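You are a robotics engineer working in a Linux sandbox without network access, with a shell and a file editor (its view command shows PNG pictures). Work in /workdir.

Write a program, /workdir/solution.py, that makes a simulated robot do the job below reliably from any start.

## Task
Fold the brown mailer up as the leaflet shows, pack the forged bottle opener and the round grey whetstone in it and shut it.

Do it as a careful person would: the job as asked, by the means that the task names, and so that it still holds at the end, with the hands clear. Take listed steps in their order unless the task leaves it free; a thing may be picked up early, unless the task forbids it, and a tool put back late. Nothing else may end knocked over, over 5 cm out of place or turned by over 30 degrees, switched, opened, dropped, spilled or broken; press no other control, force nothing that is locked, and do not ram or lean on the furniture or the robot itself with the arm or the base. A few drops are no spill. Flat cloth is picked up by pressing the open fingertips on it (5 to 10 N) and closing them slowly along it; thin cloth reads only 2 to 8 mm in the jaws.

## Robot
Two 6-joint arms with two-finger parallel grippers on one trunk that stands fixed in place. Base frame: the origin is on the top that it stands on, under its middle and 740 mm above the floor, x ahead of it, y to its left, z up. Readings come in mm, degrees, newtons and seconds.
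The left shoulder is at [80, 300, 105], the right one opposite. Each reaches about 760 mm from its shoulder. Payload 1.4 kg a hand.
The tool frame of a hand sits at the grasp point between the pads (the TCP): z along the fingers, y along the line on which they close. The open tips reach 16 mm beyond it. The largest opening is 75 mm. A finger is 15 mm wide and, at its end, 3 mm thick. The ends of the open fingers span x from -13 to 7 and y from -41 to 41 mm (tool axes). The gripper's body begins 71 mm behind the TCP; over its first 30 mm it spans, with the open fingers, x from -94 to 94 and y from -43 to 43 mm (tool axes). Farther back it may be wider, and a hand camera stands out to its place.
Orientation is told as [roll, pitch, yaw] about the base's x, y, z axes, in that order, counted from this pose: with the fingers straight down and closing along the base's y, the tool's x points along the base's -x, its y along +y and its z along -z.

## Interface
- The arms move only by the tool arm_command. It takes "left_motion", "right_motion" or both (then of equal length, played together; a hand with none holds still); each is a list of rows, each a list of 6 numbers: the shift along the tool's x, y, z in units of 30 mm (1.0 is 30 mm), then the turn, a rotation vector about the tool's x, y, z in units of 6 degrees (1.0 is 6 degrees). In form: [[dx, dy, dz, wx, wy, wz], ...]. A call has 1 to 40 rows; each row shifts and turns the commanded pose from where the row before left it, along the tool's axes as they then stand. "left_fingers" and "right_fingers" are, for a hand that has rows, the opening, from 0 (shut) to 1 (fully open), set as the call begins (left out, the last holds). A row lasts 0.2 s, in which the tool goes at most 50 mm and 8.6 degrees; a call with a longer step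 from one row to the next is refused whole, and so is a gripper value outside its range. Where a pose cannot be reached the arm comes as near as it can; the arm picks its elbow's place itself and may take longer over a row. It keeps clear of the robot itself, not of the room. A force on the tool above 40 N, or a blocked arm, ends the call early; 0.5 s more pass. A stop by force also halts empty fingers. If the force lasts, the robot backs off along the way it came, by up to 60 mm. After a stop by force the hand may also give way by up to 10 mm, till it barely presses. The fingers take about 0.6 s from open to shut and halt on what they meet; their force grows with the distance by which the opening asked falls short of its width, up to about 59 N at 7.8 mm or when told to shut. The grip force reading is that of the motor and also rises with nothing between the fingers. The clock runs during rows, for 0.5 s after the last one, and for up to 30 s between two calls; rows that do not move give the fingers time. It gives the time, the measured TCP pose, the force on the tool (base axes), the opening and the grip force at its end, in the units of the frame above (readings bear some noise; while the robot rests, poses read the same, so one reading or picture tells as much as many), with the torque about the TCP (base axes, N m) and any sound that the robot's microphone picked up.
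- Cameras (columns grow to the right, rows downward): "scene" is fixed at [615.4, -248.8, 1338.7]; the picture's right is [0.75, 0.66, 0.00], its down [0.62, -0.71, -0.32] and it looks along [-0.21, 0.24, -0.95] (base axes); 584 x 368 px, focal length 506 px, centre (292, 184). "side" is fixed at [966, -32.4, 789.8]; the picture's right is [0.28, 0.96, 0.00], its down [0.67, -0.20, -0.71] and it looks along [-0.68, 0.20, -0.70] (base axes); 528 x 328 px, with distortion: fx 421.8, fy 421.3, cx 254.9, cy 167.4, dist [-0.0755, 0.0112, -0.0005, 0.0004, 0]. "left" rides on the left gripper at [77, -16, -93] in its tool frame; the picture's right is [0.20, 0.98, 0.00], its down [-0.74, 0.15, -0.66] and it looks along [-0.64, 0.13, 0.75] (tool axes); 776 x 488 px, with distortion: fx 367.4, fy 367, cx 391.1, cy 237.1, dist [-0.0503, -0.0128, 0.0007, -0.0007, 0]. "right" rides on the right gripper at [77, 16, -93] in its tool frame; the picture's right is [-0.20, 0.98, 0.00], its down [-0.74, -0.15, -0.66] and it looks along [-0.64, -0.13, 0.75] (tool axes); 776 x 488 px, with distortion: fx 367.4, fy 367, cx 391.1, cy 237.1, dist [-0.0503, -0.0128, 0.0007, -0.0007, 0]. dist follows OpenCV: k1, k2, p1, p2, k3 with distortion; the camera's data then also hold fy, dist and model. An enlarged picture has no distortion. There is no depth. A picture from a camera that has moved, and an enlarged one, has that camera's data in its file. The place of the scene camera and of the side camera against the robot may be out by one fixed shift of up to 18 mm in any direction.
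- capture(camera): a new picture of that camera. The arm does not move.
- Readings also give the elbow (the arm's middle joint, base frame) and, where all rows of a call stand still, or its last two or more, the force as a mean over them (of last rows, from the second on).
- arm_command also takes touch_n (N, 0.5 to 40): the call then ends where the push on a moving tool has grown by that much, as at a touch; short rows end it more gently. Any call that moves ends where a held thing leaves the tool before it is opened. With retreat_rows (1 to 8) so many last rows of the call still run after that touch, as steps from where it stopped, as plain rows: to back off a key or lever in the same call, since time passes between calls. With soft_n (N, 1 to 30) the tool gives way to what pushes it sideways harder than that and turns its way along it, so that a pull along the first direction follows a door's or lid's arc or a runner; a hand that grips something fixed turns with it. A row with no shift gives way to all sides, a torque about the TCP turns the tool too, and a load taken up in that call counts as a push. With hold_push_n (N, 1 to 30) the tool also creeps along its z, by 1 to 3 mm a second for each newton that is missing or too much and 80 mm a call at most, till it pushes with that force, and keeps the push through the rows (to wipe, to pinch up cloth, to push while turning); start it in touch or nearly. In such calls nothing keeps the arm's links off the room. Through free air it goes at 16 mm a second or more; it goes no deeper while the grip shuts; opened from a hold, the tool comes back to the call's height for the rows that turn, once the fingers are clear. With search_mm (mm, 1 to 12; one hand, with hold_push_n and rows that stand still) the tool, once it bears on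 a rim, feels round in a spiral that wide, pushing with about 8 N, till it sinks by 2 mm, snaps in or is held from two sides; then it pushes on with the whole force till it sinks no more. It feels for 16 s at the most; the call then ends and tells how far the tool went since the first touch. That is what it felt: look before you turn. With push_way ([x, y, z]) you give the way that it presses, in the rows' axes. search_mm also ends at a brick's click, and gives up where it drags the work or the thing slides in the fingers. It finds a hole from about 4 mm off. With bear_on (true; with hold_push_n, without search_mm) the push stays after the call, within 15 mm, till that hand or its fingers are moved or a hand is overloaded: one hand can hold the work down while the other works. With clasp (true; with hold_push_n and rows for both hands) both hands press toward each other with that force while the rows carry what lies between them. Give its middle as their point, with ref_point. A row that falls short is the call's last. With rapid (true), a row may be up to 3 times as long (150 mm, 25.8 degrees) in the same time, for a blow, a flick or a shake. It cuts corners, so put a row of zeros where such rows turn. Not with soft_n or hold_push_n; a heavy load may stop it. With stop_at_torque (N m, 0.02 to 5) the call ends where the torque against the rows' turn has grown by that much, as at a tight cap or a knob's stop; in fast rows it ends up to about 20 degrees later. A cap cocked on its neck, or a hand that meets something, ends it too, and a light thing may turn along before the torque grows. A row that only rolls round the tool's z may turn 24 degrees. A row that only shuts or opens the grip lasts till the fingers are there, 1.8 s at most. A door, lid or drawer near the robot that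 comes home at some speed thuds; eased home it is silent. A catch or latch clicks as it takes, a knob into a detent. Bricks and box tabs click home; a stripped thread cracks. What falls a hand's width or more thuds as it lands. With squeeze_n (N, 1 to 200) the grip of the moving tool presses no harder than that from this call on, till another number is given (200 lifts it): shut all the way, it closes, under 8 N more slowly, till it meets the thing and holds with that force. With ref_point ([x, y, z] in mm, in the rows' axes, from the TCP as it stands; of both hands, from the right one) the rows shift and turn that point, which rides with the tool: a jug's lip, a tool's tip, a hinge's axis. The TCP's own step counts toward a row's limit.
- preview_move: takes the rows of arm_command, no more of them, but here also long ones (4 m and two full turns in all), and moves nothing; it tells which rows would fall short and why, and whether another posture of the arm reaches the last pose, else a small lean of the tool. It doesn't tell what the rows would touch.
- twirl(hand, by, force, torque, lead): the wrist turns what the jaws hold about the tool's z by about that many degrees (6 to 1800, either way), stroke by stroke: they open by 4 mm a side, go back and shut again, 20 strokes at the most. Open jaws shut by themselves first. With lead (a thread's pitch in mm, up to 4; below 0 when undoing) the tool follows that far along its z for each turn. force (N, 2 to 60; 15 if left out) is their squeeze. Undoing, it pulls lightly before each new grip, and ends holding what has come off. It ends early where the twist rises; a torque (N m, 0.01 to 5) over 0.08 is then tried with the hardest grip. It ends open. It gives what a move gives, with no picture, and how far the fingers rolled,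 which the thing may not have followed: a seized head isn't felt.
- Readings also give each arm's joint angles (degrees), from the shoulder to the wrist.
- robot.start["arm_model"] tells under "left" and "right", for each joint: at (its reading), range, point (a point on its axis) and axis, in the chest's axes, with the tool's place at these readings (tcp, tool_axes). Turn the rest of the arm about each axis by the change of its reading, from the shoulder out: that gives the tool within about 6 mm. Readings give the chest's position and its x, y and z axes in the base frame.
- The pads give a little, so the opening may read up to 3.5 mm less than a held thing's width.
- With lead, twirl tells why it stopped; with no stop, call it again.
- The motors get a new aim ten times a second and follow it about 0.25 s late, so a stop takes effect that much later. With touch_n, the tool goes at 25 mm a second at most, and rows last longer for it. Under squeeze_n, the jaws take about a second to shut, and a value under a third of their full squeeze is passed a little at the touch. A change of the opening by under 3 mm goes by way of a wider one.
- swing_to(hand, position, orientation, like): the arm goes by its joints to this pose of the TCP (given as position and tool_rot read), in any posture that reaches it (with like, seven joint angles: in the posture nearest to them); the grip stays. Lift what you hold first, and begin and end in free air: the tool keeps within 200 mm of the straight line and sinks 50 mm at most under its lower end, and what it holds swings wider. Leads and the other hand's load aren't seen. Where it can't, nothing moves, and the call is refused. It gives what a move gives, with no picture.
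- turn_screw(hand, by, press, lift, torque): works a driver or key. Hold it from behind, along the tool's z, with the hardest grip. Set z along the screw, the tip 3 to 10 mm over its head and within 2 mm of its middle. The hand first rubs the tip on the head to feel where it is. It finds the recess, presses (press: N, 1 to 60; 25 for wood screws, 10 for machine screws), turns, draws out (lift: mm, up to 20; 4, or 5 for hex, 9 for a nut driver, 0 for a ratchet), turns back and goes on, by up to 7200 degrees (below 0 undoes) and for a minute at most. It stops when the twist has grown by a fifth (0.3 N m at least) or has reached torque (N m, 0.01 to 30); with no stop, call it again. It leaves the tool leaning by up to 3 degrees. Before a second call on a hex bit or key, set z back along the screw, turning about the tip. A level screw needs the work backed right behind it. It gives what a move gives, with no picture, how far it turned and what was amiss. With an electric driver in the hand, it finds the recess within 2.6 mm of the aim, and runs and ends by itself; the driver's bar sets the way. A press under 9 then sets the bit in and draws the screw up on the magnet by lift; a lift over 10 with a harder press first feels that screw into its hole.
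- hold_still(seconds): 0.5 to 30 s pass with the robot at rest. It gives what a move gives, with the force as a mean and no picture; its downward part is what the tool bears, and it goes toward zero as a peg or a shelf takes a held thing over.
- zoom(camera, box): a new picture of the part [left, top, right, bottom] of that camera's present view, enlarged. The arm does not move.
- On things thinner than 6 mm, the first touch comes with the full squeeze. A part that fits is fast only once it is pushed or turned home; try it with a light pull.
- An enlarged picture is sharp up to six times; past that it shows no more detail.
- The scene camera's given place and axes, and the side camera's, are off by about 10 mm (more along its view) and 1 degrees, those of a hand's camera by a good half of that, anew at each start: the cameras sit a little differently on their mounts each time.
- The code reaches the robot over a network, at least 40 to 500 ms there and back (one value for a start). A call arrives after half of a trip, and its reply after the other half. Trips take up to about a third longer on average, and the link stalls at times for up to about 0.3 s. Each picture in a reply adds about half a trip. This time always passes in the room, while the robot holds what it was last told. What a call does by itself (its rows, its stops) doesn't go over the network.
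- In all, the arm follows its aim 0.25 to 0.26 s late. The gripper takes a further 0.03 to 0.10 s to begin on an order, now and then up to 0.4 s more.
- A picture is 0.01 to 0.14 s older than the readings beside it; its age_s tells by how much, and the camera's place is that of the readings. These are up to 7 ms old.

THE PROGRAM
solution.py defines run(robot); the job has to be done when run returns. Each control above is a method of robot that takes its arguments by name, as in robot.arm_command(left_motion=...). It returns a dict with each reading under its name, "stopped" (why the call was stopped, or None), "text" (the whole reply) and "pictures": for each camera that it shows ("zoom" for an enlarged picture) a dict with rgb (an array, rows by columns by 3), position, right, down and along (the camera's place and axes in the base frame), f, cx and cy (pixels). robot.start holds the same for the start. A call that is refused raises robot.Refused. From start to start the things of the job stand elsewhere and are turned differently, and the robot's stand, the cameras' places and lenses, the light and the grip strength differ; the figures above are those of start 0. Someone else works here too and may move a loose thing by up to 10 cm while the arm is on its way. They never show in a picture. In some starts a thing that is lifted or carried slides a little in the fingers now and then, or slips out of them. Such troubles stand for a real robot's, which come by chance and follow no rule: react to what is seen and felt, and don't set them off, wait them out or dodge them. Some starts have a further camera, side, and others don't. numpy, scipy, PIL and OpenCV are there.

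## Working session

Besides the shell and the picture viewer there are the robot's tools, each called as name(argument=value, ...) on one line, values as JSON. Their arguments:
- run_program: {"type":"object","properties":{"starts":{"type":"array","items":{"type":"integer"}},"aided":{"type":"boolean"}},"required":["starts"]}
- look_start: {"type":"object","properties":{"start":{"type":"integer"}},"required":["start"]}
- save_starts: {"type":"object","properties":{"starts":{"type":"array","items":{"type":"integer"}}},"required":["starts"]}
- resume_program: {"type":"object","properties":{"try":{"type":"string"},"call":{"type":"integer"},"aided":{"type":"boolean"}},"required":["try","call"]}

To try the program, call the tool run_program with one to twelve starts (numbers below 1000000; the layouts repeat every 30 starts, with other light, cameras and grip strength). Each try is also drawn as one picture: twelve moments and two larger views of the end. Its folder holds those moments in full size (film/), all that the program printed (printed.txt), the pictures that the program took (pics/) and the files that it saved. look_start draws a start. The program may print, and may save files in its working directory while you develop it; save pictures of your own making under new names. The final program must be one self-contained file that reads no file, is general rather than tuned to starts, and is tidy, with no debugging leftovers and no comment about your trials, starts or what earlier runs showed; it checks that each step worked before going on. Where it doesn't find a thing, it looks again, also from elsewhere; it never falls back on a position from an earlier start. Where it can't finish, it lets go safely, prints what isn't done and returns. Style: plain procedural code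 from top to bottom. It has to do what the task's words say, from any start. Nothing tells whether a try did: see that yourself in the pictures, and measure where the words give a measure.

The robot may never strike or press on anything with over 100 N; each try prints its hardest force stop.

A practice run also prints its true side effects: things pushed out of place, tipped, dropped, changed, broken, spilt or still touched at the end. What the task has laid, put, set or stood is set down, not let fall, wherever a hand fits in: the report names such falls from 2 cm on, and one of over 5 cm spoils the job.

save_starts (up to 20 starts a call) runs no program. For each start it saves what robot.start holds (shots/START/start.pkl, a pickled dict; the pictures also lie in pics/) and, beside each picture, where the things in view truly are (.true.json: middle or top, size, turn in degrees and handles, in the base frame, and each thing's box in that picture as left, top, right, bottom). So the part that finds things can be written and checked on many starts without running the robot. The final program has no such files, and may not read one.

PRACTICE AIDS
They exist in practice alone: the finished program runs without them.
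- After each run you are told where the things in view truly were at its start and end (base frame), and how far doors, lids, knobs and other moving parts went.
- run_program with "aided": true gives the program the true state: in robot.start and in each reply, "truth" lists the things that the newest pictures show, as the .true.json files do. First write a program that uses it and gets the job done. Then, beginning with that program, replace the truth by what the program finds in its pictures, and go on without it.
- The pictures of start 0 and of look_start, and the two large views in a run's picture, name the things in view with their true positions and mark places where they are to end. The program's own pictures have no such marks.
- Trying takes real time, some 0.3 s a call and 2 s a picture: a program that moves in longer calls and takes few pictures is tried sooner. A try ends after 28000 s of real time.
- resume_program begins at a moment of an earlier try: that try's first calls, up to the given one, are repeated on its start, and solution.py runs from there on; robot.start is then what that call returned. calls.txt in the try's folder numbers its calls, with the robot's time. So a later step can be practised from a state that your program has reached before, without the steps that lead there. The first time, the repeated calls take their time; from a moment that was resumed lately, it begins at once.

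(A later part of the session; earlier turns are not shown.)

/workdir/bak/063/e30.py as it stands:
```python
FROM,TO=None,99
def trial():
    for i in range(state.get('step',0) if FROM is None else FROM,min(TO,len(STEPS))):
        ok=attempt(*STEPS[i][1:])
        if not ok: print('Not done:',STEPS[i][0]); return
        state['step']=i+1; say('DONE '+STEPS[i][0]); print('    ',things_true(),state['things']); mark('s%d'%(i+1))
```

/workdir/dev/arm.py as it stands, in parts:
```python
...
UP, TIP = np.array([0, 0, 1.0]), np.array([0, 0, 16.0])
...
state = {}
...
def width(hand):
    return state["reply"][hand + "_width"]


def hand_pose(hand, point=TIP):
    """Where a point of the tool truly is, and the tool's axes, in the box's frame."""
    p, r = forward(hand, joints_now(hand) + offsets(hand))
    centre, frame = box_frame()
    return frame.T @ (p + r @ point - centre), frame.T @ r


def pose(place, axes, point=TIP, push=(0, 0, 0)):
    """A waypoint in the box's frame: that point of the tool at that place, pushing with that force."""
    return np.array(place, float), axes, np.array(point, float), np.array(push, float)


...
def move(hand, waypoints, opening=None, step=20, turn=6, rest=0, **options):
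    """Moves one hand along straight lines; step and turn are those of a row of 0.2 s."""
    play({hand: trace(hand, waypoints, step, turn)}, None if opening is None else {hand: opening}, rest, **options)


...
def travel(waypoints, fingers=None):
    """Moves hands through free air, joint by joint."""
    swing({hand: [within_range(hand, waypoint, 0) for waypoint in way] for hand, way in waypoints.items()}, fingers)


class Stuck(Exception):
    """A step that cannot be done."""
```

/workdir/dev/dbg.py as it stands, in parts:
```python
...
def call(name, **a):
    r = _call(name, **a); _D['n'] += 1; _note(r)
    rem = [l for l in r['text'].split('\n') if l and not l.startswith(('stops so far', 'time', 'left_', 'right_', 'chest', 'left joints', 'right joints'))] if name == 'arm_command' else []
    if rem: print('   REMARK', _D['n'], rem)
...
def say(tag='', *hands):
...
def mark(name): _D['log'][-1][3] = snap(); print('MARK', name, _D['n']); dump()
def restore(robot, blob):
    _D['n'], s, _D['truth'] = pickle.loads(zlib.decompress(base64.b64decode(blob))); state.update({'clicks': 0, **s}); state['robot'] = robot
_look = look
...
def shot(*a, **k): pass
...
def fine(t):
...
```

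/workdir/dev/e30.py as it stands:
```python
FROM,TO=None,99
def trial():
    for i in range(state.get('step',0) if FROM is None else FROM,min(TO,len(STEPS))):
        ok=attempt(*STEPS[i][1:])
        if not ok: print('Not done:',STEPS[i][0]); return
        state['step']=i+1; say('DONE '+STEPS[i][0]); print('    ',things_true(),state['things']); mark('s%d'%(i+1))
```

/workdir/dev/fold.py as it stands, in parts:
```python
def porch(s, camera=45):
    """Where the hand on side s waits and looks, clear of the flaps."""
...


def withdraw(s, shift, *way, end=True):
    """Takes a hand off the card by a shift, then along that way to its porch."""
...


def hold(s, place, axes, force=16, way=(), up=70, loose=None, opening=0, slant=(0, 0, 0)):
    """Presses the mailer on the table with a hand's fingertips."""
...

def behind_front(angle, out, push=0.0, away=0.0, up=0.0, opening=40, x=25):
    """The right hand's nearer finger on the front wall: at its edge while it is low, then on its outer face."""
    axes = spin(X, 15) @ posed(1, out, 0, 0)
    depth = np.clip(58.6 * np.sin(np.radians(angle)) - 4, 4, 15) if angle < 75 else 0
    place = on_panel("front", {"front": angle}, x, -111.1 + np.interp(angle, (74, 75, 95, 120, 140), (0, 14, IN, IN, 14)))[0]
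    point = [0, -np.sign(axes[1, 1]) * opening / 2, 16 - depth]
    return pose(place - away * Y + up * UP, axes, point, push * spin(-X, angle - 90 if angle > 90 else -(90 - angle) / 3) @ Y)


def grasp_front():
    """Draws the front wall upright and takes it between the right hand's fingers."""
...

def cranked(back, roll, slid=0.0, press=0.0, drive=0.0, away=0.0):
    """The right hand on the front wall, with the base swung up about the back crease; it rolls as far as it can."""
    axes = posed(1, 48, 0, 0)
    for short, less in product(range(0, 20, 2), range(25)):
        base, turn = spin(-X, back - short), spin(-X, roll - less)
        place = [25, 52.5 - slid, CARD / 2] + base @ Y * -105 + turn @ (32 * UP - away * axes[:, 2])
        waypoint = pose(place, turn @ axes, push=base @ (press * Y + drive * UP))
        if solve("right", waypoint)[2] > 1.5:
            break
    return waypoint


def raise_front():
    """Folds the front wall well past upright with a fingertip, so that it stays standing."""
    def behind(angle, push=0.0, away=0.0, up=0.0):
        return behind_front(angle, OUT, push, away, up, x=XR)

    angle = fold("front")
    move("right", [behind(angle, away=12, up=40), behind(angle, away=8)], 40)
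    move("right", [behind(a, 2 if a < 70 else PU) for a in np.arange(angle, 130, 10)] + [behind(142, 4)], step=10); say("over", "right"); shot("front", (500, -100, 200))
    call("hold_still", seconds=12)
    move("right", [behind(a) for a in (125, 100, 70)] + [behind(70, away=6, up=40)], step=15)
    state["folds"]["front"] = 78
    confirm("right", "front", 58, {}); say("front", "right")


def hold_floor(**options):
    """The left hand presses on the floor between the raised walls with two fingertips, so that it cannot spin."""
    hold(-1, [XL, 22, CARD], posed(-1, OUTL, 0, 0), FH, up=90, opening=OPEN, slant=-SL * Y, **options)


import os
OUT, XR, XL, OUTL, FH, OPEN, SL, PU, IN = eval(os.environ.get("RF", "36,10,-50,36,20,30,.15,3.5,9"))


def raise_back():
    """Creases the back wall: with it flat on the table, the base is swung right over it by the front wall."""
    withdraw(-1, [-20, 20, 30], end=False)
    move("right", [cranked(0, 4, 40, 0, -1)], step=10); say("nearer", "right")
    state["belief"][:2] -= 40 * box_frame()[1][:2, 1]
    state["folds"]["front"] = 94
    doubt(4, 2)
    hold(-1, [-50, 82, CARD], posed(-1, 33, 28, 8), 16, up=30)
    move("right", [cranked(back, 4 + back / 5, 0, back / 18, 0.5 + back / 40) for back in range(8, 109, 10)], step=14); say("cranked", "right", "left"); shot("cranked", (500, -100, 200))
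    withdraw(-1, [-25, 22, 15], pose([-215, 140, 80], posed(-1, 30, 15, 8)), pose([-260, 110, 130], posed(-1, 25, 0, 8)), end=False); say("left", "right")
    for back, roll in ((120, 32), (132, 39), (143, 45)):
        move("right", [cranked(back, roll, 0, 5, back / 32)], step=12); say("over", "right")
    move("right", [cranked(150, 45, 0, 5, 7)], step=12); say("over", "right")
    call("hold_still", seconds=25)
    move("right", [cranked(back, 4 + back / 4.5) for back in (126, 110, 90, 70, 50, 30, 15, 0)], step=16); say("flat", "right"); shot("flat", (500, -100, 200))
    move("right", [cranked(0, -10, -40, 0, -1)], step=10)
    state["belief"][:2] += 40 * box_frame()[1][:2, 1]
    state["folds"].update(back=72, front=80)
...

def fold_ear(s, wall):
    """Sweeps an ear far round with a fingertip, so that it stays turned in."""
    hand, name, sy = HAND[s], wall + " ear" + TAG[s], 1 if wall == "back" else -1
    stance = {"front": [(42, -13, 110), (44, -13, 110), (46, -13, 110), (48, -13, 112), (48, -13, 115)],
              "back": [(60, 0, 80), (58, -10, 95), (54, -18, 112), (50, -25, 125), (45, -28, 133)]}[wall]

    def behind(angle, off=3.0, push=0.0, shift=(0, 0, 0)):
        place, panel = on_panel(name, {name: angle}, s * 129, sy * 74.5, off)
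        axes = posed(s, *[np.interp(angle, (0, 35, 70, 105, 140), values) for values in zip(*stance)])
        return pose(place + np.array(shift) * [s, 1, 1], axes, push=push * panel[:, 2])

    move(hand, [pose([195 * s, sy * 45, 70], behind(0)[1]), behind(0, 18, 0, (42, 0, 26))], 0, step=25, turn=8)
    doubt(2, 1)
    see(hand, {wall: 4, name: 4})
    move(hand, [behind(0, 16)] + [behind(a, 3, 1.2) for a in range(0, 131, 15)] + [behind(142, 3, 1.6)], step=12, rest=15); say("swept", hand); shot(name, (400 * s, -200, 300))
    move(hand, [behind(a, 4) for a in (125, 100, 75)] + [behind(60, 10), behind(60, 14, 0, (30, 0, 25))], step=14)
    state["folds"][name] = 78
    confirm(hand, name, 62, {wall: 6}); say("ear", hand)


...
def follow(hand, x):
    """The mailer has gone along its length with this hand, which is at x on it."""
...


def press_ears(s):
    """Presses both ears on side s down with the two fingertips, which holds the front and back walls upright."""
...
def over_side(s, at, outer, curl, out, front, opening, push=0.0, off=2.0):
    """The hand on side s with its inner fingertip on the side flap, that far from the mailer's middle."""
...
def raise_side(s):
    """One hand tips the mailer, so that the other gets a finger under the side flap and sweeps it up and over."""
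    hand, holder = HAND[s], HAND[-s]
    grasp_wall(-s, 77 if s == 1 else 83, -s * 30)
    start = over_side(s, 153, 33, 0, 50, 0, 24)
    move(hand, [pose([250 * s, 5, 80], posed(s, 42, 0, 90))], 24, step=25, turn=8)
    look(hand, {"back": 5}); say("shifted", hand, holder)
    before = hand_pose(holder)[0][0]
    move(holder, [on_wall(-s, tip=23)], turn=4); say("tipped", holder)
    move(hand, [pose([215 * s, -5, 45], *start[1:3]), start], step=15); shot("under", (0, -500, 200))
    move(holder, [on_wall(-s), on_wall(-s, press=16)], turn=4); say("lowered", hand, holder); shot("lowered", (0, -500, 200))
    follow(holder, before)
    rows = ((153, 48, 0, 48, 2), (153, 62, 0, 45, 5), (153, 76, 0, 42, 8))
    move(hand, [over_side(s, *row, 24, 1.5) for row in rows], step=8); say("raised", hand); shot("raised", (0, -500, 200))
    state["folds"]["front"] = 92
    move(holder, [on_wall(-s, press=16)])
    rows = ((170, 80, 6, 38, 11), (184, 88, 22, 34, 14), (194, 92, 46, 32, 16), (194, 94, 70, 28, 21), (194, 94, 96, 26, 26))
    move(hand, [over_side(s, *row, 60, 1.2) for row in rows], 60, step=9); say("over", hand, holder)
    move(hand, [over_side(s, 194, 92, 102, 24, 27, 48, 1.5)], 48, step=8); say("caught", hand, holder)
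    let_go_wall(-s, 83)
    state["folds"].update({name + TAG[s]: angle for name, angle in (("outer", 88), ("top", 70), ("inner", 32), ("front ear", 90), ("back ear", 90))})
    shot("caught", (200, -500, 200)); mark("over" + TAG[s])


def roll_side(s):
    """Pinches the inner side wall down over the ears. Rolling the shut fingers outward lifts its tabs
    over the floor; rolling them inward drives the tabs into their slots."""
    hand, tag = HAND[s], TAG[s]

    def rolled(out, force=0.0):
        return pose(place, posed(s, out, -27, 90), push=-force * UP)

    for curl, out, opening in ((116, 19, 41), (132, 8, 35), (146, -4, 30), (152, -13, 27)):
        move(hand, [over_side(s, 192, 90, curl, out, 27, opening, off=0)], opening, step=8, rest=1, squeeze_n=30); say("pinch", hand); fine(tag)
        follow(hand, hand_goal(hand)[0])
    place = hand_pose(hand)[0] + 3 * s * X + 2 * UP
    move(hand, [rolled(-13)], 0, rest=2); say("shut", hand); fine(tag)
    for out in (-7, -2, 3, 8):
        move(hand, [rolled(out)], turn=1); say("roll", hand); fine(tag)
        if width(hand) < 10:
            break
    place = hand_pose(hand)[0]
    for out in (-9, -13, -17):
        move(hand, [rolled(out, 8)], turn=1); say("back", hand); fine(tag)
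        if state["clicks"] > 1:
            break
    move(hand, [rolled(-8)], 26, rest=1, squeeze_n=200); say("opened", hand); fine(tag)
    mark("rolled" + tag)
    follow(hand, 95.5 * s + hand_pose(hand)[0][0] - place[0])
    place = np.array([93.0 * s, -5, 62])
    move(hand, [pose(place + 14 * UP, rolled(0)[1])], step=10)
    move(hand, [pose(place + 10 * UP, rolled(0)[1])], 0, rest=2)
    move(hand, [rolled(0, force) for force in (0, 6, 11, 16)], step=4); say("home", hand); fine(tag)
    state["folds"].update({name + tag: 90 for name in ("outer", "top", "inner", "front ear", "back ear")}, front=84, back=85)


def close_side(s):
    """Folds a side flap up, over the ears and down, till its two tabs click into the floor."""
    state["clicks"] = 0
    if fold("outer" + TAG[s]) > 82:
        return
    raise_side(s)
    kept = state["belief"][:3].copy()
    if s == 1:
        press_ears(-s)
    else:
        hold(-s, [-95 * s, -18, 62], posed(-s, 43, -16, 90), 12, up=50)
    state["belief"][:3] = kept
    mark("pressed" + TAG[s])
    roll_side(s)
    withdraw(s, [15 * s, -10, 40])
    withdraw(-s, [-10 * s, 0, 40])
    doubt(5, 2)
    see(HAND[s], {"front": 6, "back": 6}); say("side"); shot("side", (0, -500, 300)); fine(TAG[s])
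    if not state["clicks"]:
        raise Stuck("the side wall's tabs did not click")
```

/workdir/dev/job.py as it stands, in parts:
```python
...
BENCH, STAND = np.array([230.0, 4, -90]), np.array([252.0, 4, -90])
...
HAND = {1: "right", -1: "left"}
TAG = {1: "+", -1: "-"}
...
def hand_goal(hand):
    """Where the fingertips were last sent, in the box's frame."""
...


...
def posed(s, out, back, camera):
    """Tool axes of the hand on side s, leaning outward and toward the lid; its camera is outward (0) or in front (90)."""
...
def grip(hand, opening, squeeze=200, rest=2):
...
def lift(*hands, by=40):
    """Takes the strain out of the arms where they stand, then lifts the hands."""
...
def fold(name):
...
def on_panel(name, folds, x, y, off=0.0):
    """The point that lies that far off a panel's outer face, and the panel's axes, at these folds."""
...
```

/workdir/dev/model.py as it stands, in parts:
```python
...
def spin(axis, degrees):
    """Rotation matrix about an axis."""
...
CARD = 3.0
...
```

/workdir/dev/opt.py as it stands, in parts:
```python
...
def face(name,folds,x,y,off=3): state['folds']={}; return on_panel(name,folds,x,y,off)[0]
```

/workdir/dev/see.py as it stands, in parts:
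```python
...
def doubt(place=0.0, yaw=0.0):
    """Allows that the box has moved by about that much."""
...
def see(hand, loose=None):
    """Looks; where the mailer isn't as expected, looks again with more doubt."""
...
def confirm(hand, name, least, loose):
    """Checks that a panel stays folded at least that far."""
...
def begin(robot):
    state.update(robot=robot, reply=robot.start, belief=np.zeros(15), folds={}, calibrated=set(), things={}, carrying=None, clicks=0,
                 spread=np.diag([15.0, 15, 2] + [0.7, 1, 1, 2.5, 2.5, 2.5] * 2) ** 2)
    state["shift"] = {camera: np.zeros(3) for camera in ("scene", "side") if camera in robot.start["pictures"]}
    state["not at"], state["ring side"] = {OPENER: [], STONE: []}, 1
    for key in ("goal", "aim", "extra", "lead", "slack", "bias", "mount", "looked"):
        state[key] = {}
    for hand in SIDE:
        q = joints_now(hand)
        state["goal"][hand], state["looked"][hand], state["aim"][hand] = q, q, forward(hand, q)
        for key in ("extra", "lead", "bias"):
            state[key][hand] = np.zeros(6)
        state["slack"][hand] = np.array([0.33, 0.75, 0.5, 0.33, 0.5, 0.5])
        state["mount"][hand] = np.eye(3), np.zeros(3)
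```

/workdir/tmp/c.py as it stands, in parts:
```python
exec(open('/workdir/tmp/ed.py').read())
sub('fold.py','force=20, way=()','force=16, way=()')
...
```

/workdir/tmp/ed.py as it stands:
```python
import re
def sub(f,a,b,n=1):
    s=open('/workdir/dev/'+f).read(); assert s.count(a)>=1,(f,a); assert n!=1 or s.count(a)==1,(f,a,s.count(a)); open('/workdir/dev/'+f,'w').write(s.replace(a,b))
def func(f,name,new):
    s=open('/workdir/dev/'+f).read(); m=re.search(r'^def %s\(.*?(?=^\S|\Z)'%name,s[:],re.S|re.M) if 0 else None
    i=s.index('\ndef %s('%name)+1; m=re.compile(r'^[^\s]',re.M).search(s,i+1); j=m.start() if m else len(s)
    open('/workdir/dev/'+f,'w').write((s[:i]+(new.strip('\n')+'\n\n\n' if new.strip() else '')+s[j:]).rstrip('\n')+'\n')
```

```bash
cd /workdir; cat dev/fit.py; cat dev/pack.py
```

```text
EDGES = edge_samples(4.0)
# A fold with this spread is sought at all angles from flat to square.
UNSURE = 40
WIDE = (40, 24, 12, 6, 4, 3)


def hidden(eye, points, own, turns, shifts):
    """Which points (box frame) lie behind some panel other than their own."""
    out = np.zeros(len(points), bool)
    for i, name in enumerate(NAMES):
        e, p = (eye - shifts[i]) @ turns[i], (points - shifts[i]) @ turns[i]
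        for level in (0.4, CARD - 0.4):
            t = (level - e[2]) / np.where(np.abs(p[:, 2] - e[2]) < 1e-6, 1e-6, p[:, 2] - e[2])
            hit = e[:2] + t[:, None] * (p[:, :2] - e[:2])
            out |= (own != i) & (t > 0) & (t < 1) & inside(name, hit, 0.3) & (np.abs(p[:, 2] - level) > 2)
    return out


def outlines(eye, folds):
    """The edges that show from a place: panel, point and outward normal in the flat cut, and kind
    (0 a rim, 1 a flat crease, 2 a bent one)."""
    panel, xy, normal, beyond = EDGES
    turns, shifts = panel_frames(folds)
    eyes = np.einsum("nji,nj->ni", turns, eye - shifts)
    inner = eyes[:, 2] > CARD / 2
    bend = np.array([folds.get(name, 0.0) for name in NAMES])[np.maximum(panel, beyond)] * (beyond >= 0)
    mitre = CARD / 2 * np.tan(np.radians(np.minimum(bend, 100)) / 2) * np.where(inner[panel], -1, 1)
    near = np.c_[xy + normal * mitre[:, None], CARD * inner[panel]]
    alike = inner[panel] == inner[beyond]
    kind = np.where((beyond >= 0) & alike, 1 + (np.abs(bend) > 20), 0)
    keep = (beyond < 0) | alike | ~inner[panel]
    sight = eyes[panel] - near
    thick = (beyond < 0) & (np.sum(sight[:, :2] * normal, 1) > 0.3 * np.linalg.norm(sight, axis=1))
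    far = near * [1, 1, -1] + [0, 0, CARD]
    panel, flat, normal, kind = (np.concatenate([a[keep], b[thick]]) for a, b in ((panel, panel), (near, far), (normal, normal), (kind, kind)))
    shown = ~hidden(eye, np.einsum("nij,nj->ni", turns[panel], flat) + shifts[panel], panel, turns, shifts)
    return panel[shown], flat[shown], normal[shown], kind[shown]


def fit_edges(pic, colour, block, folds, keys, about, spread, x, reaches):
    """Draws the model onto the nearest edges; x holds the camera's turn and shift and the changes of the named folds."""
    height, width = colour.shape[:2]

    def guess(x):
        turn = Rotation.from_rotvec(np.radians(x[:3])).as_matrix()
        return moved(pic, turn, x[3:6], about), {**folds, **{k: folds.get(k, 0) + d for k, d in zip(keys, x[6:])}}

    def place(x, flat, index):
        cam, f = guess(x)
        turns, shifts = panel_frames(f)
        return project(cam, np.einsum("nij,nj->ni", turns[index], flat) + shifts[index])

    brown = None
    for reach in reaches:
        cam, f = guess(x)
        panel, flat, normal, kind = outlines(cam["position"], f)
        uv, depth = place(x, flat, panel)
        along = place(x, flat + np.c_[-normal[:, 1], normal[:, 0], 0 * depth], panel)[0] - uv
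        inward = place(x, flat - np.c_[normal, 0 * depth], panel)[0] - uv
        across = np.stack([along[:, 1], -along[:, 0]], 1) / (np.linalg.norm(along, axis=1)[:, None] + 1e-9)
        across *= -np.sign(np.sum(across * inward, 1))[:, None]
        scale = -np.sum(across * inward, 1)
        ok = (depth > 30) & (uv[:, 0] > 3) & (uv[:, 0] < width - 4) & (uv[:, 1] > 3) & (uv[:, 1] < height - 4)
        ok &= (scale > 0.05 * pic["f"] / np.maximum(depth, 1)) & (sample(block, np.clip(uv, -9, 2000)[None])[0] == 0)
        if ok.sum() < 12:
            return None
        index, flat, uv, across, scale, kind = panel[ok], flat[ok], uv[ok], across[ok], scale[ok], kind[ok, None]
        steps = np.arange(-reach - 8, reach + 8.1, 1.0)
        line = sample(colour, uv[:, None] + across[:, None] * steps[None, :, None])
        if brown is None or reach < 20:
            within = sample(colour, (uv - across * np.minimum(8 * scale, 25)[:, None])[None])[0]
            warm = within[within[:, 1] > 0.02]
            if len(warm) < 8:
                return None
            warm = warm[warm[:, 1] + warm[:, 2] >= np.percentile(warm[:, 1] + warm[:, 2], 40)]
            brown = np.median(warm, 0)
        like = np.clip(1.3 - np.hypot((line[..., 1] - brown[1]) / 0.16, (line[..., 2] - brown[2]) / 0.22), 0, 1)
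        like *= np.clip((line[..., 0] - brown[0] + 1.3) / 0.4, 0, 1)
        n = 2 * reach + 1

        def mean(a, lo, hi):
            return np.mean([a[:, 8 + k:8 + k + n] for k in range(lo, hi + 1)], 0)

        wide = 7 if reach > 15 else 3
        card_in, card_out = mean(like, -wide, -1), mean(like, 1, wide)
        jump = mean(line, 1, 1) - mean(line, -1, -1)
        sharp = np.sqrt(jump[..., 0] ** 2 + 2 * jump[..., 1] ** 2 + 2 * jump[..., 2] ** 2)
        valley = np.minimum(mean(line[..., 0], -8, -5), mean(line[..., 0], 5, 8)) - mean(line[..., 0], -1, 1)
        rim = np.clip(card_in - card_out, 0, 1) if reach > 15 else np.minimum(sharp * 4, 1 + sharp / 4) * card_in
        crease = np.where(kind == 2, np.minimum(sharp * 6, 1 + sharp / 4), np.clip(valley * 12, 0, 2)) * card_in * card_out
        score, offsets = np.where(kind == 0, rim, crease), steps[8:8 + n]
        best = np.argmax(score * np.exp(-0.5 * (offsets / reach) ** 2), 1)
        rows = np.arange(len(best))
        a, b, c = (score[rows, np.clip(best + k, 0, n - 1)] for k in (-1, 0, 1))
        found = offsets[best] + np.clip(0.5 * (a - c) / np.minimum(a - 2 * b + c, -1e-6), -0.5, 0.5)
        weight = np.clip((b - 0.2) / 0.5, 0, 1) * (best > 0) * (best < n - 1) * np.where(kind[:, 0] == 0, 1.0, 0.25)
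        target = uv + across * found[:, None]
        for tight in (0.6, 0.35, 0.25):
            now = place(x, flat, index)[0]
            miss = np.sum((target - now) * across, 1)
            slope = np.stack([np.sum((place(x + 0.05 * e, flat, index)[0] - now) * across, 1) / 0.05 for e in np.eye(len(x))], 1)
            noise = max(tight * reach, 1.0)
            w = weight / (1 + (miss / noise) ** 2) ** 2 / (2.5 * noise) ** 2
            info = slope.T @ (slope * w[:, None]) + np.diag(1 / spread ** 2)
            x = x + np.linalg.solve(info, slope.T @ (w * miss) - x / spread ** 2)
    cam, f = guess(x)
    good = (np.abs(miss) < 1.5) & (weight > 0.1)
    return {"camera": cam, "folds": f, "change": x, "cover": np.linalg.inv(info), "sd": np.sqrt(np.diag(np.linalg.inv(info))), "good": int(good.sum()),
            "merit": good.sum() - 0.3 * (~good).sum() - 2 * np.sum((x / spread) ** 2), "share": good.mean(), "seen": np.bincount(index, minlength=len(NAMES)),
            "hits": np.bincount(index[good], minlength=len(NAMES)), "marks": (now, good)}


def fit_view(pic, folds, loose, turn_sd, shift_sd, about, reaches, block):
    """Fits a camera (given in the box's frame) and the loose folds {name: spread} to a picture, from several first guesses."""
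    colour = tint(cv2.GaussianBlur(pic["rgb"], (0, 0), 0.8))
    spread = np.concatenate([np.broadcast_to(turn_sd, 3), np.broadcast_to(shift_sd, 3), list(loose.values())])
    fits, steps = [], np.diag(spread)

    def attempt(x, reaches):
        fit = fit_edges(pic, colour, block, folds, list(loose), about, spread, x, reaches)
        fits.extend([fit] if fit else [])
        return max(fits, key=lambda fit: fit["merit"], default=None)

    best = attempt(0 * spread, reaches)
    if best is None or best["share"] < 0.8:
        for step in (steps[3], -steps[3], steps[4], -steps[4]):
            best = attempt(step, reaches)
    for i in range(6, len(spread) if best else 0):
        if spread[i] >= UNSURE:
            for angle in np.arange(0, 100, 12) - folds.get(list(loose)[i - 6], 0):
                best = attempt(np.where(steps[i], angle, best["change"]), (12, 6, 4, 3))
        elif best["share"] < 0.8:
            for step in (steps[i], -steps[i]):
                best = attempt(best["change"] + step, (12, 6, 4, 3))
    return best


def beside(s):
    """Where the hand on side s sees the whole open mailer."""
    return pose([185 * s, -15, 150], posed(s, 38, -8, 55))


def steady(s):
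    """The hand on side s presses two fingertips on its side wall."""
    hold(s, [94 * s, -24, 65], posed(s, 54, 0, 0), 14, up=45, opening=32)


def crease_tuck(s):
    """Pinches the tuck and bends it forward, then sweeps it on toward the lid with a fingertip."""
    hand = HAND[s]

    def held(folds, away=0.0):
        place, panel = on_panel("tuck", folds, 45 * s, 233, -CARD / 2)
        axes = pointing(panel @ [-s, -1, 0], panel @ [s, -1, 0])
        return pose(place - away * axes[:, 2], axes)

    def behind(angle, off, back, lid, push):
        place, panel = on_panel("tuck", {"lid": lid, "tuck": angle}, 35 * s, 255, off)
        return pose(place, posed(s, 37, back, 17), push=push * panel[:, 2])

    steady(-s)
    move(hand, [pose([170 * s, -10, 170], posed(s, 45, -15, 20)), pose([125 * s, 5, 215], posed(s, 48, -15, 10))], 34, step=25, turn=8)
    doubt(2, 1)
    see(hand, {"back": 3, "lid": 3, "tuck": 3}); say("over", hand)
    move(hand, [held({}, 62), held({})], step=12); say("astride", hand); shot("astride", (500, -200, 300), (0, 0, 120))
    grip(hand, 0, 25)
    state["folds"]["back"] = 91
    move(hand, [held({"lid": 6, "tuck": a}) for a in np.linspace(fold("tuck"), 80, 6)], turn=5, rest=12); say("bent", hand); shot("bent", (500, -200, 300), (0, 0, 120))
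    move(hand, [held({"lid": 3, "tuck": a}) for a in (60, 42)])
    grip(hand, 24)
    move(hand, [held({"lid": 3, "tuck": 42}, 65)], step=15)
    state["folds"].update(tuck=42, lid=0, back=88)
    move(hand, [behind(40, 45, 0, 3, 0)], 0)
    look(hand, {"back": 3, "lid": 4, "tuck": 8}); say("above", hand); shot("above", (500, -200, 300), (0, 0, 120))
    state["folds"]["back"] = 91
    for row in ((40, 14, 0, 3, 0), (40, 3, 0, 3, 0.5), (55, 3, -2, 12, 1.5), (70, 3, -5, 17, 2.5), (85, 3, -11, 16, 3), (100, 3, -18, 12, 3.5), (115, 3, -22, 6, 3.5), (128, 3, -25, 0, 3.5)):
        move(hand, [behind(*row)], step=8); say("swept %d" % row[0], hand)
    call("hold_still", seconds=5); say("dwelt", hand); shot("dwelt", (500, -200, 300), (0, 0, 120))
    place, axes = hand_pose(hand)
    move(hand, [pose(place - 60 * axes[:, 2], axes), pose([125 * s, -10, 205], posed(s, 45, -10, 20))], step=12)
    state["folds"].update(tuck=68, back=90); say("off", hand)
    withdraw(-s, [-20 * s, 0, 25], beside(-s), end=False)
    doubt(3, 1.5)
    confirm(HAND[-s], "tuck", 58, {"back": 3, "lid": 4}); say("tuck", hand)


def crease_wings():
    """Each hand pinches a wing of the lid. In turn, one holds the lid while the other bends its wing past square."""
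    def held(s, angle, away=0.0, up=3.0):
        name = "wing" + TAG[s]
        place, panel = on_panel(name, {name: angle}, 120 * s, 173, -CARD / 2)
        axes = pointing(panel @ [-0.65 * s, -1, 0], panel @ X * s)
        return pose(place - away * axes[:, 2] + up * UP, axes)

    both({HAND[s]: [pose([190 * s, -5, 150], posed(s, 32, -8, 50))] for s in HAND}, step=25, turn=8, fingers=dict.fromkeys(SIDE, 40))
    doubt(3, 1.5)
    for s in HAND:
        see(HAND[s], {"back": 3, "lid": 4, "wing" + TAG[s]: 4})
    rest = {s: fold("wing" + TAG[s]) for s in HAND}
    both({HAND[s]: [held(s, rest[s], 55), held(s, rest[s], up=0)] for s in HAND}, step=14); say("astride", *SIDE); shot("astride", (500, -200, 300), (0, 0, 120))
    both(dict.fromkeys(SIDE, []), fingers=dict.fromkeys(SIDE, 0), rest=2, squeeze_n=30); say("gripped", *SIDE)
    both({HAND[s]: [held(s, rest[s])] for s in HAND})
    for s in HAND:
        move(HAND[s], [held(s, a) for a in np.linspace(rest[s], 104, 8)], turn=6, rest=15); say("bent", *SIDE); shot("bent", (500, -200, 300), (0, 0, 120))
        move(HAND[s], [held(s, a) for a in (90, 70, 50, 40)])
    both({HAND[s]: [held(s, 50)] for s in HAND}, fingers=dict.fromkeys(SIDE, 26), rest=2, squeeze_n=200)
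    both({HAND[s]: [held(s, 50, 50), pose([180 * s, -15, 150], posed(s, 38, -8, 55))] for s in HAND}, step=18)
    state["folds"].update({"wing+": 46, "wing-": 46})
    doubt(3, 1.5)
    for s in HAND:
        confirm(HAND[s], "wing" + TAG[s], 28, {"back": 3, "lid": 4})
    say("wings")


def fold_wing(s):
    """Sweeps a creased wing nearly flat onto the lid, so that it stays square to it."""
    hand, name = HAND[s], "wing" + TAG[s]
    stance = [(55, 2, 48, 125, 6), (52, -16, 38, 125, 5), (45, -38, 18, 125, -1), (42, -48, 10, 125, -4), (42, -55, 5, 125, -6)]

    def behind(angle, off=3.0, push=0.0, shift=(0, 0, 0)):
        *lean, at, lid = [np.interp(angle, (40, 80, 120, 145, 165), values) for values in zip(*stance)]
        place, panel = on_panel(name, {name: angle, "lid": lid}, s * at, 170, off)
        return pose(place + np.array(shift) * [s, 1, 1], posed(s, *lean), push=push * panel[:, 2])

    grasp_wall(-s, 88)
    move(HAND[-s], [on_wall(-s, press=12)])
    move(hand, [beside(s)], 0, step=25, turn=8)
    see(hand, {"back": 2, "lid": 4, name: 4}); say("beside", hand)
    first = min(fold(name) - 10, 55)
    move(hand, [behind(first, 12, 0, (30, 0, 8)), behind(first, 12)], step=15); say("behind", hand)
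    for a in (first, 65, 80, 100, 120, 135, 150, 162):
        move(hand, [behind(a, 3, 1 + a / 160)], step=10)
    call("hold_still", seconds=8); say("dwelt", hand)
    move(hand, [behind(a, 4) for a in (150, 125, 100)] + [behind(80, 10), behind(75, 14, 0, (30, -5, 0))], step=14)
    move(hand, [beside(s)], step=25, turn=8)
    state["folds"][name] = 90
    confirm(hand, name, 75, {"lid": 6}); say("wing", hand)
    let_go_wall(-s)
    move(HAND[-s], [beside(-s)], step=25, turn=8)


def astride(s, lid, tuck, force=0.0, up=0.0):
    """The hand on side s with one fingertip on the lid and one on the tuck, close to their crease."""
    folds = {"lid": lid, "tuck": tuck}
    rear, front = on_panel("lid", folds, 0, 201.3)[0], on_panel("tuck", folds, 0, 227.3)[0]
    lean = np.clip(np.degrees(np.arctan2(*(rear - front)[:0:-1])), -8, 20)
    axes, opening = spin(X, lean) @ posed(s, 28, 0, 0), np.linalg.norm(rear - front)
    return pose(front + up * UP, axes, TIP - Y * np.sign(axes[1, 1]) * opening / 2, -force * UP)


def shut_lid(s):
    """Presses the lid down by its crease, pinches the tuck in behind the front wall and pushes the lid home.
    The other hand backs the tray meanwhile."""
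    hand, helper = HAND[s], HAND[-s]

    def backing(force=0.0, off=0.0):
        return pose([5 * s, 59 + off, 42], posed(-s, 50, 8, 12), push=-force * Y)

    def behind(angle, lean, opening, force=2.2, up=0.0, pinch=0.0):
        axes, place = spin(X, lean) @ posed(s, 30, 0, 0), on_panel("lid", {"lid": angle}, 0, 181.3)[0]
        return pose(place + up * UP, axes, TIP + Y * np.sign(axes[1, 1]) * opening / 2, pinch * Y - force * UP)

    both({hand: [pose([90 * s, 10, 205], posed(s, 36, -5, 0))], helper: [beside(-s)]}, step=25, turn=8, fingers={hand: 22})
    doubt(3, 1.5)
    for watcher in (helper, hand):
        see(watcher, {"back": 3, "lid": 4, "tuck": 6})
    lid, tuck = fold("lid"), fold("tuck"); say("over", hand)
    move(hand, [astride(s, lid, tuck, 0, up) for up in (25, 6)], step=12); shot("astride", (500, -200, 300), (0, 0, 100))
    state["folds"]["back"] = 90
    for angle in np.linspace(lid, 50, 6):
        move(hand, [astride(s, angle, tuck + 8, 2.5)], step=6)
    way = [pose([-190 * s, 70, 110], posed(-s, 45, 0, 25)), pose([-90 * s, 85, 60], backing()[1]), backing(0, 14)]; say("half", hand)
    move(helper, way, 0, step=25, turn=8)
    move(helper, [backing()], step=5); say("backed", helper)
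    move(hand, [behind(50, -6, 72, up=8)], 72, rest=1)
    move(hand, [behind(50, -6, 72)], step=5); say("wide", hand); shot("wide", (500, -200, 300), (0, 0, 100))
    for t in (0.3, 0.5, 0.7, 0.85, 1):
        ways = {hand: [behind(50, 26 * t - 6, 72 - 42 * t, pinch=1.5 * t)], helper: [backing(1.5 * t)]}
        both(ways, fingers={hand: 72 - 42 * t}, rest=1, squeeze_n=15); say("pinch", hand)
    for angle in (58, 65, 72):
        move(hand, [behind(angle, 20, 30, pinch=1.5)], step=5); say("lid %d" % angle, hand)
    both({hand: [behind(72, 20, 70, 3)], helper: [backing(0, 3)]}, fingers={hand: 70}, rest=2, squeeze_n=200); say("opened", hand)
    move(helper, way[::-1] + [beside(-s)], step=25, turn=8)
    for angle, force in ((78, 3), (84, 3), (90, 3), (90, 6)):
        move(hand, [behind(angle, 20, 70, force)], step=5); say("lid %d %d" % (angle, force), hand)
    call("hold_still", seconds=10); shot("shut", (500, -200, 300), (0, 0, 100))
    withdraw(s, [10 * s, 0, 60], beside(s), end=False)
    state["folds"].update(lid=90, tuck=90)
    call("hold_still", seconds=10)
    doubt(3, 1.5)
    confirm(helper, "lid", 84, {}); say("free", hand)
```

```bash
cd /workdir; python3 - <<'E'
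exec(open('/workdir/tmp/ed.py').read())
func('fold.py','behind_front','''
def behind_front(angle, out, push=0.0, away=0.0, up=0.0, opening=40, x=25):
    """The right hand's nearer finger on the front wall: at its edge while it is low, then on its outer face."""
    axes = spin(X, 15) @ posed(1, out, 0, 0)
    depth = np.clip(58.6 * np.sin(np.radians(angle)) - 4, 4, 15) if angle < 75 else 0
    inset = np.interp(angle, (75, 95, 120, 140), (14, 11, 11, 14), left=0)
    place = on_panel("front", {"front": angle}, x, inset - 111.1)[0]
    point = [0, -np.sign(axes[1, 1]) * opening / 2, 16 - depth]
    return pose(place - away * Y + up * UP, axes, point, push * spin(-X, angle - 90 if angle > 90 else -(90 - angle) / 3) @ Y)
''')
s=open('/workdir/dev/fold.py').read()
i=s.index('def raise_front'); j=s.index('def fold_ear(')
s=s[:i]+'''def raise_front():
    """Folds the front wall well past upright with a fingertip, so that it stays standing."""
    def behind(angle, push=0.0, away=0.0, up=0.0):
        return behind_front(angle, 34, push, away, up, x=16)

    angle = fold("front")
    move("right", [behind(angle, away=12, up=40), behind(angle, away=8)], 40)
    move("right", [behind(a, 2 if a < 70 else 2.8) for a in np.arange(angle, 130, 10)] + [behind(142, 4)], step=10); say("over", "right"); shot("front", (500, -100, 200))
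    call("hold_still", seconds=12)
    move("right", [behind(a) for a in (125, 100, 70)] + [behind(70, away=6, up=40)], step=15)
    state["folds"]["front"] = 78
    confirm("right", "front", 58, {}); say("front", "right")


def hold_floor(**options):
    """The left hand presses two fingertips on the floor, slanting toward the front wall."""
    hold(-1, [-54, 22, CARD], posed(-1, 34, 0, 0), 20, up=90, opening=30, slant=-0.16 * Y, **options)


def raise_back():
    """Creases the back wall: with it flat on the table, the base is swung right over it by the front wall."""
    withdraw(-1, [-20, 20, 30], end=False)
    state["belief"][:3] = BENCH - [40, 0, 0]
    move("right", [cranked(0, 4, 0, -1)], step=10); say("nearer", "right")
    state["folds"]["front"] = 94
    doubt(4, 2)
    hold(-1, [-50, 82, CARD], posed(-1, 33, 28, 8), 16, up=30)
    move("right", [cranked(back, 4 + back / 5, back / 18, 0.5 + back / 40) for back in range(8, 109, 10)], step=14); say("cranked", "right", "left"); shot("cranked", (500, -100, 200))
    withdraw(-1, [-25, 22, 15], pose([-215, 140, 80], posed(-1, 30, 15, 8)), pose([-260, 110, 130], posed(-1, 25, 0, 8)), end=False); say("left", "right")
    for back, roll in ((120, 32), (132, 39), (143, 45)):
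        move("right", [cranked(back, roll, 5, back / 32)], step=12); say("over", "right")
    move("right", [cranked(150, 45, 5, 7)], step=12); say("over", "right")
    call("hold_still", seconds=25)
    move("right", [cranked(back, 4 + back / 4.5) for back in (126, 110, 90, 70, 50, 30, 15, 0)], step=16); say("flat", "right"); shot("flat", (500, -100, 200))
    state["folds"]["back"] = 72


def raise_walls():
    travel({HAND[s]: [porch(s)] for s in HAND}, {"left": 0})
    if fold("back") < 55:
        hold(-1, [0, 25, CARD], posed(-1, 34, 12, 0))
        grasp_front()
        raise_back()
    else:
        hold_floor()
        grasp_front()
        withdraw(-1, [-20, 0, 70])
    state["belief"][:3] = BENCH
    move("right", [cranked(0, -10, 0, -1)], step=10)
    state["folds"]["front"] = 80
    doubt(6, 2)
    hold_floor(way=[porch(-1)], loose={"back": 8, "lid": 4})
    grip("right", 30)
    move("right", [cranked(0, -12, away=65)]); say("free")
    state["folds"]["front"] = 45
    confirm("right", "back", 55, {"front": 10}); say("free"); shot("free", (500, -100, 200))
    raise_front()
    withdraw(-1, [-20, 0, 70])
    move("right", [porch(1)], step=25, turn=8)


'''+s[j:]
open('/workdir/dev/fold.py','w').write(s)
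sub('fold.py','def cranked(back, roll, slid=0.0, press','def cranked(back, roll, press')
sub('fold.py','[25, 52.5 - slid, CARD / 2]','[25, 52.5, CARD / 2]')
sub('fold.py','''say("over", hand, holder)
''','''say("over", hand, holder)
    if s * (hand_pose(hand)[0] - hand_goal(hand))[0] > 14:
        raise Stuck("the finger did not get under the side flap")
''')
func('fold.py','roll_side','''
def roll_side(s):
    """Pinches the inner side wall down over the ears. Rolling the shut fingers outward lifts its tabs
    over the floor; rolling them inward drives the tabs into their slots."""
    hand, tag = HAND[s], TAG[s]

    def rolled(out, force=0.0, up=0.0):
        return pose(place + up * UP, posed(s, out, -27, 90), push=-force * UP)

    state["clicks"] = 0
    for curl, out, opening in ((116, 19, 41), (132, 8, 35), (146, -4, 30), (152, -13, 27)):
        move(hand, [over_side(s, 192, 90, curl, out, 27, opening, off=0)], opening, step=8, rest=1, squeeze_n=30); say("pinch", hand); fine(tag)
        follow(hand, hand_goal(hand)[0])
    place = hand_pose(hand)[0] + 3 * s * X + 2 * UP
    move(hand, [rolled(-13)], 0, rest=2); say("shut", hand); fine(tag)
    for rolls in ((-7, -2, 3, 8, 13), (-7, 0, 6, 12), (-7, 0, 6, 12, 17)):
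        for out in rolls:
            move(hand, [rolled(out)], turn=1); say("roll", hand); fine(tag)
            if width(hand) < 9.7:
                break
        if width(hand) < 7.5:
            raise Stuck("the side wall is not between the fingers")
        place = hand_pose(hand)[0]
        for out in (-9, -13, -17, -21):
            move(hand, [rolled(out, 8)], turn=1); say("back", hand); fine(tag)
            if state["clicks"] > 1:
                break
        if state["clicks"]:
            break
    move(hand, [rolled(-8)], 26, rest=1, squeeze_n=200); say("opened", hand); fine(tag)
    if not state["clicks"]:
        raise Stuck("the side wall's tabs did not click")
    state["locked"].add(s)
    state["folds"].update({name + tag: 90 for name in ("outer", "top", "inner", "front ear", "back ear")}, front=84, back=85)
    mark("rolled" + tag)
    follow(hand, 95.5 * s + hand_pose(hand)[0][0] - place[0])


def square_side(s):
    """Presses the top of a locked side wall level."""
    axes = posed(s, 0, -27, 90)
    move(HAND[s], [pose([94 * s, -5, 76], axes)], step=10)
    for x in (94 * s, 91.5 * s):
        move(HAND[s], [pose([x, -5, 62], axes, push=3 * UP)] * (x == 91.5 * s) + [pose([x, -5, 71], axes)], 0, rest=2)
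        move(HAND[s], [pose([x, -5, 62], axes, push=-force * UP) for force in (0, 6, 11, 15)], step=4); say("home", HAND[s]); fine(TAG[s])
''')
func('fold.py','close_side','''
def close_side(s):
    """Folds a side flap up, over the ears and down, till its two tabs click into the floor."""
    if s in state["locked"]:
        return
    raise_side(s)
    kept = state["belief"][:3].copy()
    if s == 1:
        press_ears(-s)
    else:
        hold(-s, [-95 * s, -18, 62], posed(-s, 43, -16, 90), 12, up=50)
    state["belief"][:3] = kept
    mark("pressed" + TAG[s])
    roll_side(s)
    square_side(s)
    withdraw(s, [15 * s, -10, 40])
    withdraw(-s, [-10 * s, 0, 40])
    doubt(5, 2)
    see(HAND[s], {"front": 6, "back": 6}); say("side"); shot("side", (0, -500, 300)); fine(TAG[s])
''')
sub('see.py','calibrated=set(), things','calibrated=set(), locked=set(), things')
sub('dbg.py',"state.update({'clicks': 0, **s})","state.update({'clicks': 0, 'locked': set(), **s})")
E
grep -n "cranked(" dev/*.py | grep -v "^dev/e[0-9]" | cut -c1-140; python3 dev/build.py e33;  S=5 MU=0.55 MT=.27 python3 dev/sim.py 232 4 -90 front=22 | grep -vE "^  +(outer|look)" | cut -c1-150 | tail -8;  S=5 MU=0.55 MT=.27 python3 dev/sim.py 280 -10 -72 front=44 back=80 | cut -c1-150 | tail -9; S=8,9 MU=0.55 MT=.27 python3 dev/sim.py 245 4 -90 front=80 back=88 front_ear=85 back_ear=85 | grep -E "SIM|DONE|Stuck|home|Error" | cut -c1-190
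```

```text
dev/fold.py:46:    move("right", [cranked(0, -10)], step=10)
dev/fold.py:53:def cranked(back, roll, press=0.0, drive=0.0, away=0.0):
dev/fold.py:88:    move("right", [cranked(0, 4, 0, -1)], step=10); say("nearer", "right")
dev/fold.py:92:    move("right", [cranked(back, 4 + back / 5, back / 18, 0.5 + back / 40) for back in range(8, 109, 10)], step=14); say("cra
dev/fold.py:95:        move("right", [cranked(back, roll, 5, back / 32)], step=12); say("over", "right")
dev/fold.py:96:    move("right", [cranked(150, 45, 5, 7)], step=12); say("over", "right")
dev/fold.py:98:    move("right", [cranked(back, 4 + back / 4.5) for back in (126, 110, 90, 70, 50, 30, 15, 0)], step=16); say("flat", "right
dev/fold.py:113:    move("right", [cranked(0, -10, 0, -1)], step=10)
dev/fold.py:118:    move("right", [cranked(0, -12, away=65)]); say("free")
flat #26 t80 R [ 25 -49  34] w3 off [0 1 1] | box [196  -3 -90] 5 2 front=93 back=72 outer+=1
   SIM HIT {'left wrist motor/tuck': 0.5}
free #32 t93 | box [231  -4 -89] 2 0 front=55 back=74
free #33 t93 | box [231  -4 -89] 2 0 ~front=55 ~back=74
over #35 t99 R [11 -2 41] w40 off [-5 -3  6] | box [233  -5 -88] 2 0 front=135 back=74 fe+=-2 fe-=-2
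front #38 t113 R [  4 -61  89] w40 off [0 0 0] | box [234  -6 -88] 2 0 ~front=83 ~back=74 ~fe+=-1 ~fe-=-1
DONE raise the front and back walls #40 t120 | box [234  -6 -87] 2 0 front=78 back=74
 sim 120 s, real 22 s
drawn #9 t19 R [ 15 -65  39] w40 off [-1  7  4] | box [280 -11 -71] 2 0 front=53 back=72
drawn #10 t22 R [ 22 -43  51] w40 off [-3 -6 -2] | box [282 -12 -70] 2 0 front=77 back=71
gripped #13 t27 R [ 23 -58  36] w3 off [-2  0  3] | box [282 -13 -71] 2 0 front=79 back=70
free #20 t45 | box [234  -1 -90] 2 0 front=46 back=70
free #21 t45 | box [234  -1 -90] 2 0 ~front=46 ~back=70
over #23 t51 R [12 -2 41] w40 off [-4 -3  6] | box [237  -3 -88] 2 0 front=134 back=69 fe+=-2 fe-=-2
front #26 t65 R [  3 -61  89] w40 off [0 0 0] | box [237  -3 -88] 2 0 ~front=82 ~back=68 ~fe+=-1 ~fe-=-1
DONE raise the front and back walls #28 t72 | box [237  -3 -88] 2 0 front=78 back=68
 sim 72 s, real 7 s
   SIM HIT {'right rail/inner+': 0.2}
   SIM HIT {'right rail/inner+': 0.9}
   SIM HIT {'left wrist motor/tuck': 1.4}
   SIM HIT {'left wrist motor/tuck': 1.3}
   SIM SELF 6 right wmotor/left wmotor
   SIM HIT {'left wrist motor/tuck': 1.1}
   SIM click +
   SIM SELF 10 right wmotor/left wmotor
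   SIM HIT {'left wrist motor/tuck': 2.7}
   SIM SELF 12 right wmotor/left wmotor
   SIM HIT {'left wrist motor/tuck': 2.8}
   SIM HIT {'left wrist motor/tuck': 2.7}
   SIM HIT {'left wrist motor/tuck': 2.8}
   SIM HIT {'left wrist motor/tuck': 2.3, 'right rail/tuck': 0.6}
   SIM HIT {'left wrist motor/tuck': 0.8, 'right rail/tuck': 0.4}
   SIM HIT {'left wrist motor/tuck': 0.6}
   SIM HIT {'left wrist motor/tuck': 0.7}
home #38 t76 R [94 -5 64] w0 off [0 0 2] | box [253  35 -92] 2 0 front=82 back=91 lid=2 outer+=90 top+=90 inner+=90 fe+=90 be+=90 outer-=5 fe-=90 be-=82
   SIM HIT {'left wrist motor/tuck': 2.1}
   SIM HIT {'left wrist motor/tuck': 0.7}
home #40 t79 R [91 -5 64] w0 off [0 0 2] | box [252  35 -92] 2 0 front=82 back=91 lid=2 outer+=90 top+=91 inner+=90 fe+=90 be+=90 outer-=5 fe-=89 be-=82
   SIM HIT {'left wrist motor/tuck': 1.7}
   SIM HIT {'left wrist motor/tuck': 1.1}
DONE lock the right side wall #43 t86 | box [252  35 -92] 2 0 ~front=82 ~back=90 ~outer+=90 ~top+=90 ~inner+=90 ~fe+=90 ~be+=90 ~outer-=5 ~fe-=87 ~be-=81
   SIM HIT {'left rail/inner-': 1.0}
   SIM click -
home #75 t152 L [-94  -5  64] w0 off [0 0 2] | box [249 -28 -88] 1 0 front=90 back=90 outer+=90 top+=90 inner+=90 fe+=90 be+=90 outer-=90 top-=90 inner-=90 fe-=90 be-=90
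home #77 t156 L [-91  -5  64] w0 off [0 0 2] | box [249 -28 -88] 1 0 front=90 back=90 outer+=90 top+=90 inner+=90 fe+=90 be+=90 outer-=90 top-=90 inner-=90 fe-=90 be-=90
DONE lock the left side wall #80 t163 | box [249 -28 -88] 2 0 ~front=90 ~back=90 ~outer+=90 ~top+=90 ~inner+=90 ~fe+=90 ~be+=90 ~outer-=90 ~top-=90 ~inner-=90 ~fe-=90 ~be-=90
```

```bash
cd /workdir; python3 - <<'E'
exec(open('/workdir/tmp/ed.py').read())
func('fold.py','square_side','''
def square_side(s):
    """Presses the top of a locked side wall level."""
    hand, axes = HAND[s], posed(s, 0, -27, 90)
    move(hand, [pose([94 * s, -5, 76], axes)], step=10)
    for x in (94 * s, 91.5 * s):
        move(hand, [pose([x, -5, 71], axes)], 0, rest=2)
        move(hand, [pose([x, -5, 62], axes, push=-force * UP) for force in (0, 6, 11, 15)], step=4); say("home", hand); fine(TAG[s])
        lift(hand, by=8)
''')
E
sed 's/FROM,TO=None,99/FROM,TO=None,10/' dev/e30.py > dev/e35.py; python3 dev/build.py e35 063_start68:s5
```

```text
063_start68 call 96 capture
```

resume_program(try="063_start68", call=96, aided=true)

```text
start 68: the program ran to its end; ended at 466 s after 154 calls; force stops 0; side effects: none; picture: runs/064_start68/film.png
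truly, at the start (base frame, mm): brown mailer middle [461.0, 159.0, 2.0], turned 38.0 degrees; forged bottle opener middle [163.0, -116.0, 9.0], turned -122.0 degrees; brown mailer inside top [459.0, 162.0, 3.0], turned 38.0 degrees; round grey whetstone middle [681.0, 385.0, 9.0], turned 21.0 degrees; leaflet middle [281.0, 515.0, 133.0], turned 28.0 degrees; brown mailer left front ear middle [418.0, 23.0, 2.0], turned to -0.0 degrees (shut 90.0, open 0.0); brown mailer tuck flap middle [313.0, 348.0, 2.0], turned to -0.0 degrees (shut 90.0, open 0.0); brown mailer left inner wall middle [309.0, 40.0, 2.0], turned to 0.0 degrees (shut 90.0, open 0.0); brown mailer left wall top middle [335.0, 60.0, 2.0], turned to 0.0 degrees (shut 90.0, open 0.0); brown mailer left outer wall middle [361.0, 80.0, 2.0], turned to -0.0 degrees (shut 90.0, open 0.0); brown mailer front wall middle [512.0, 95.0, 2.0], turned to -0.0 degrees (shut 90.0, open 0.0); brown mailer lid middle [361.0, 287.0, 2.0], turned to -0.0 degrees (shut 90.0, open 0.0); brown mailer right lid wing middle [446.0, 354.0, 2.0], turned to 0.0 degrees (shut 90.0, open 0.0)
truly, at the end (base frame, mm): brown mailer middle [245.0, -35.0, 2.0], turned -90.0 degrees; forged bottle opener middle [553.0, 427.0, 9.0], turned 13.0 degrees; brown mailer inside top [249.0, -35.0, 3.0], turned -90.0 degrees; round grey whetstone middle [681.0, 385.0, 9.0], turned 21.0 degrees; brown mailer left lid wing middle [304.0, 73.0, 112.0], turned to 0.4 degrees (shut 90.0, open 0.0); brown mailer right lid wing middle [306.0, -144.0, 112.0], turned to 0.3 degrees (shut 90.0, open 0.0); brown mailer left wall top middle [245.0, 60.0, 60.0], turned to 93.3 degrees (shut 90.0, open 0.0); brown mailer right wall top middle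 [246.0, -131.0, 60.0], turned to 93.0 degrees (shut 90.0, open 0.0); brown mailer left outer wall middle [245.0, 63.0, 31.0], turned to 89.5 degrees (shut 90.0, open 0.0); brown mailer right outer wall middle [246.0, -134.0, 31.0], turned to 89.5 degrees (shut 90.0, open 0.0); brown mailer left inner wall middle [245.0, 56.0, 31.0], turned to 86.0 degrees (shut 90.0, open 0.0); brown mailer left front ear middle [215.0, 59.0, 30.0], turned to 89.4 degrees (shut 90.0, open 0.0); brown mailer right inner wall middle [246.0, -127.0, 31.0], turned to 86.3 degrees (shut 90.0, open 0.0); brown mailer right back ear middle [277.0, -130.0, 31.0], turned to 89.4 degrees (shut 90.0, open 0.0); brown mailer left back ear middle [276.0, 60.0, 31.0], turned to 89.4 degrees (shut 90.0, open 0.0); brown mailer right front ear middle [216.0, -131.0, 30.0], turned to 89.4 degrees (shut 90.0, open 0.0)
truly, parts that move: brown mailer left front ear turns from 90 (shut) to 0 (open) degrees: -0 at the start, -1.5 to 145.5 on the way, 89.4 at the end; brown mailer tuck flap turns from 90 (shut) to 0 (open) degrees: -0 at the start, -0 to 0.4 on the way, 0.3 at the end; brown mailer left inner wall turns from 90 (shut) to 0 (open) degrees: 0 at the start, 0 to 118.4 on the way, 86 at the end; brown mailer left wall top turns from 90 (shut) to 0 (open) degrees: 0 at the start, 0 to 98.9 on the way, 93.3 at the end; brown mailer left outer wall turns from 90 (shut) to 0 (open) degrees: -0 at the start, -0.1 to 90.4 on the way, 89.5 at the end; brown mailer front wall turns from 90 (shut) to 0 (open) degrees: -0 at the start, -8.6 to 135.1 on the way, 89.8 at the end; brown mailer lid turns from 90 (shut) to 0 (open) degrees: -0 at the start, -0.1 to 6 on the way, 0.1 at the end; brown mailer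 right lid wing turns from 90 (shut) to 0 (open) degrees: 0 at the start, 0 to 0.5 on the way, 0.3 at the end
```

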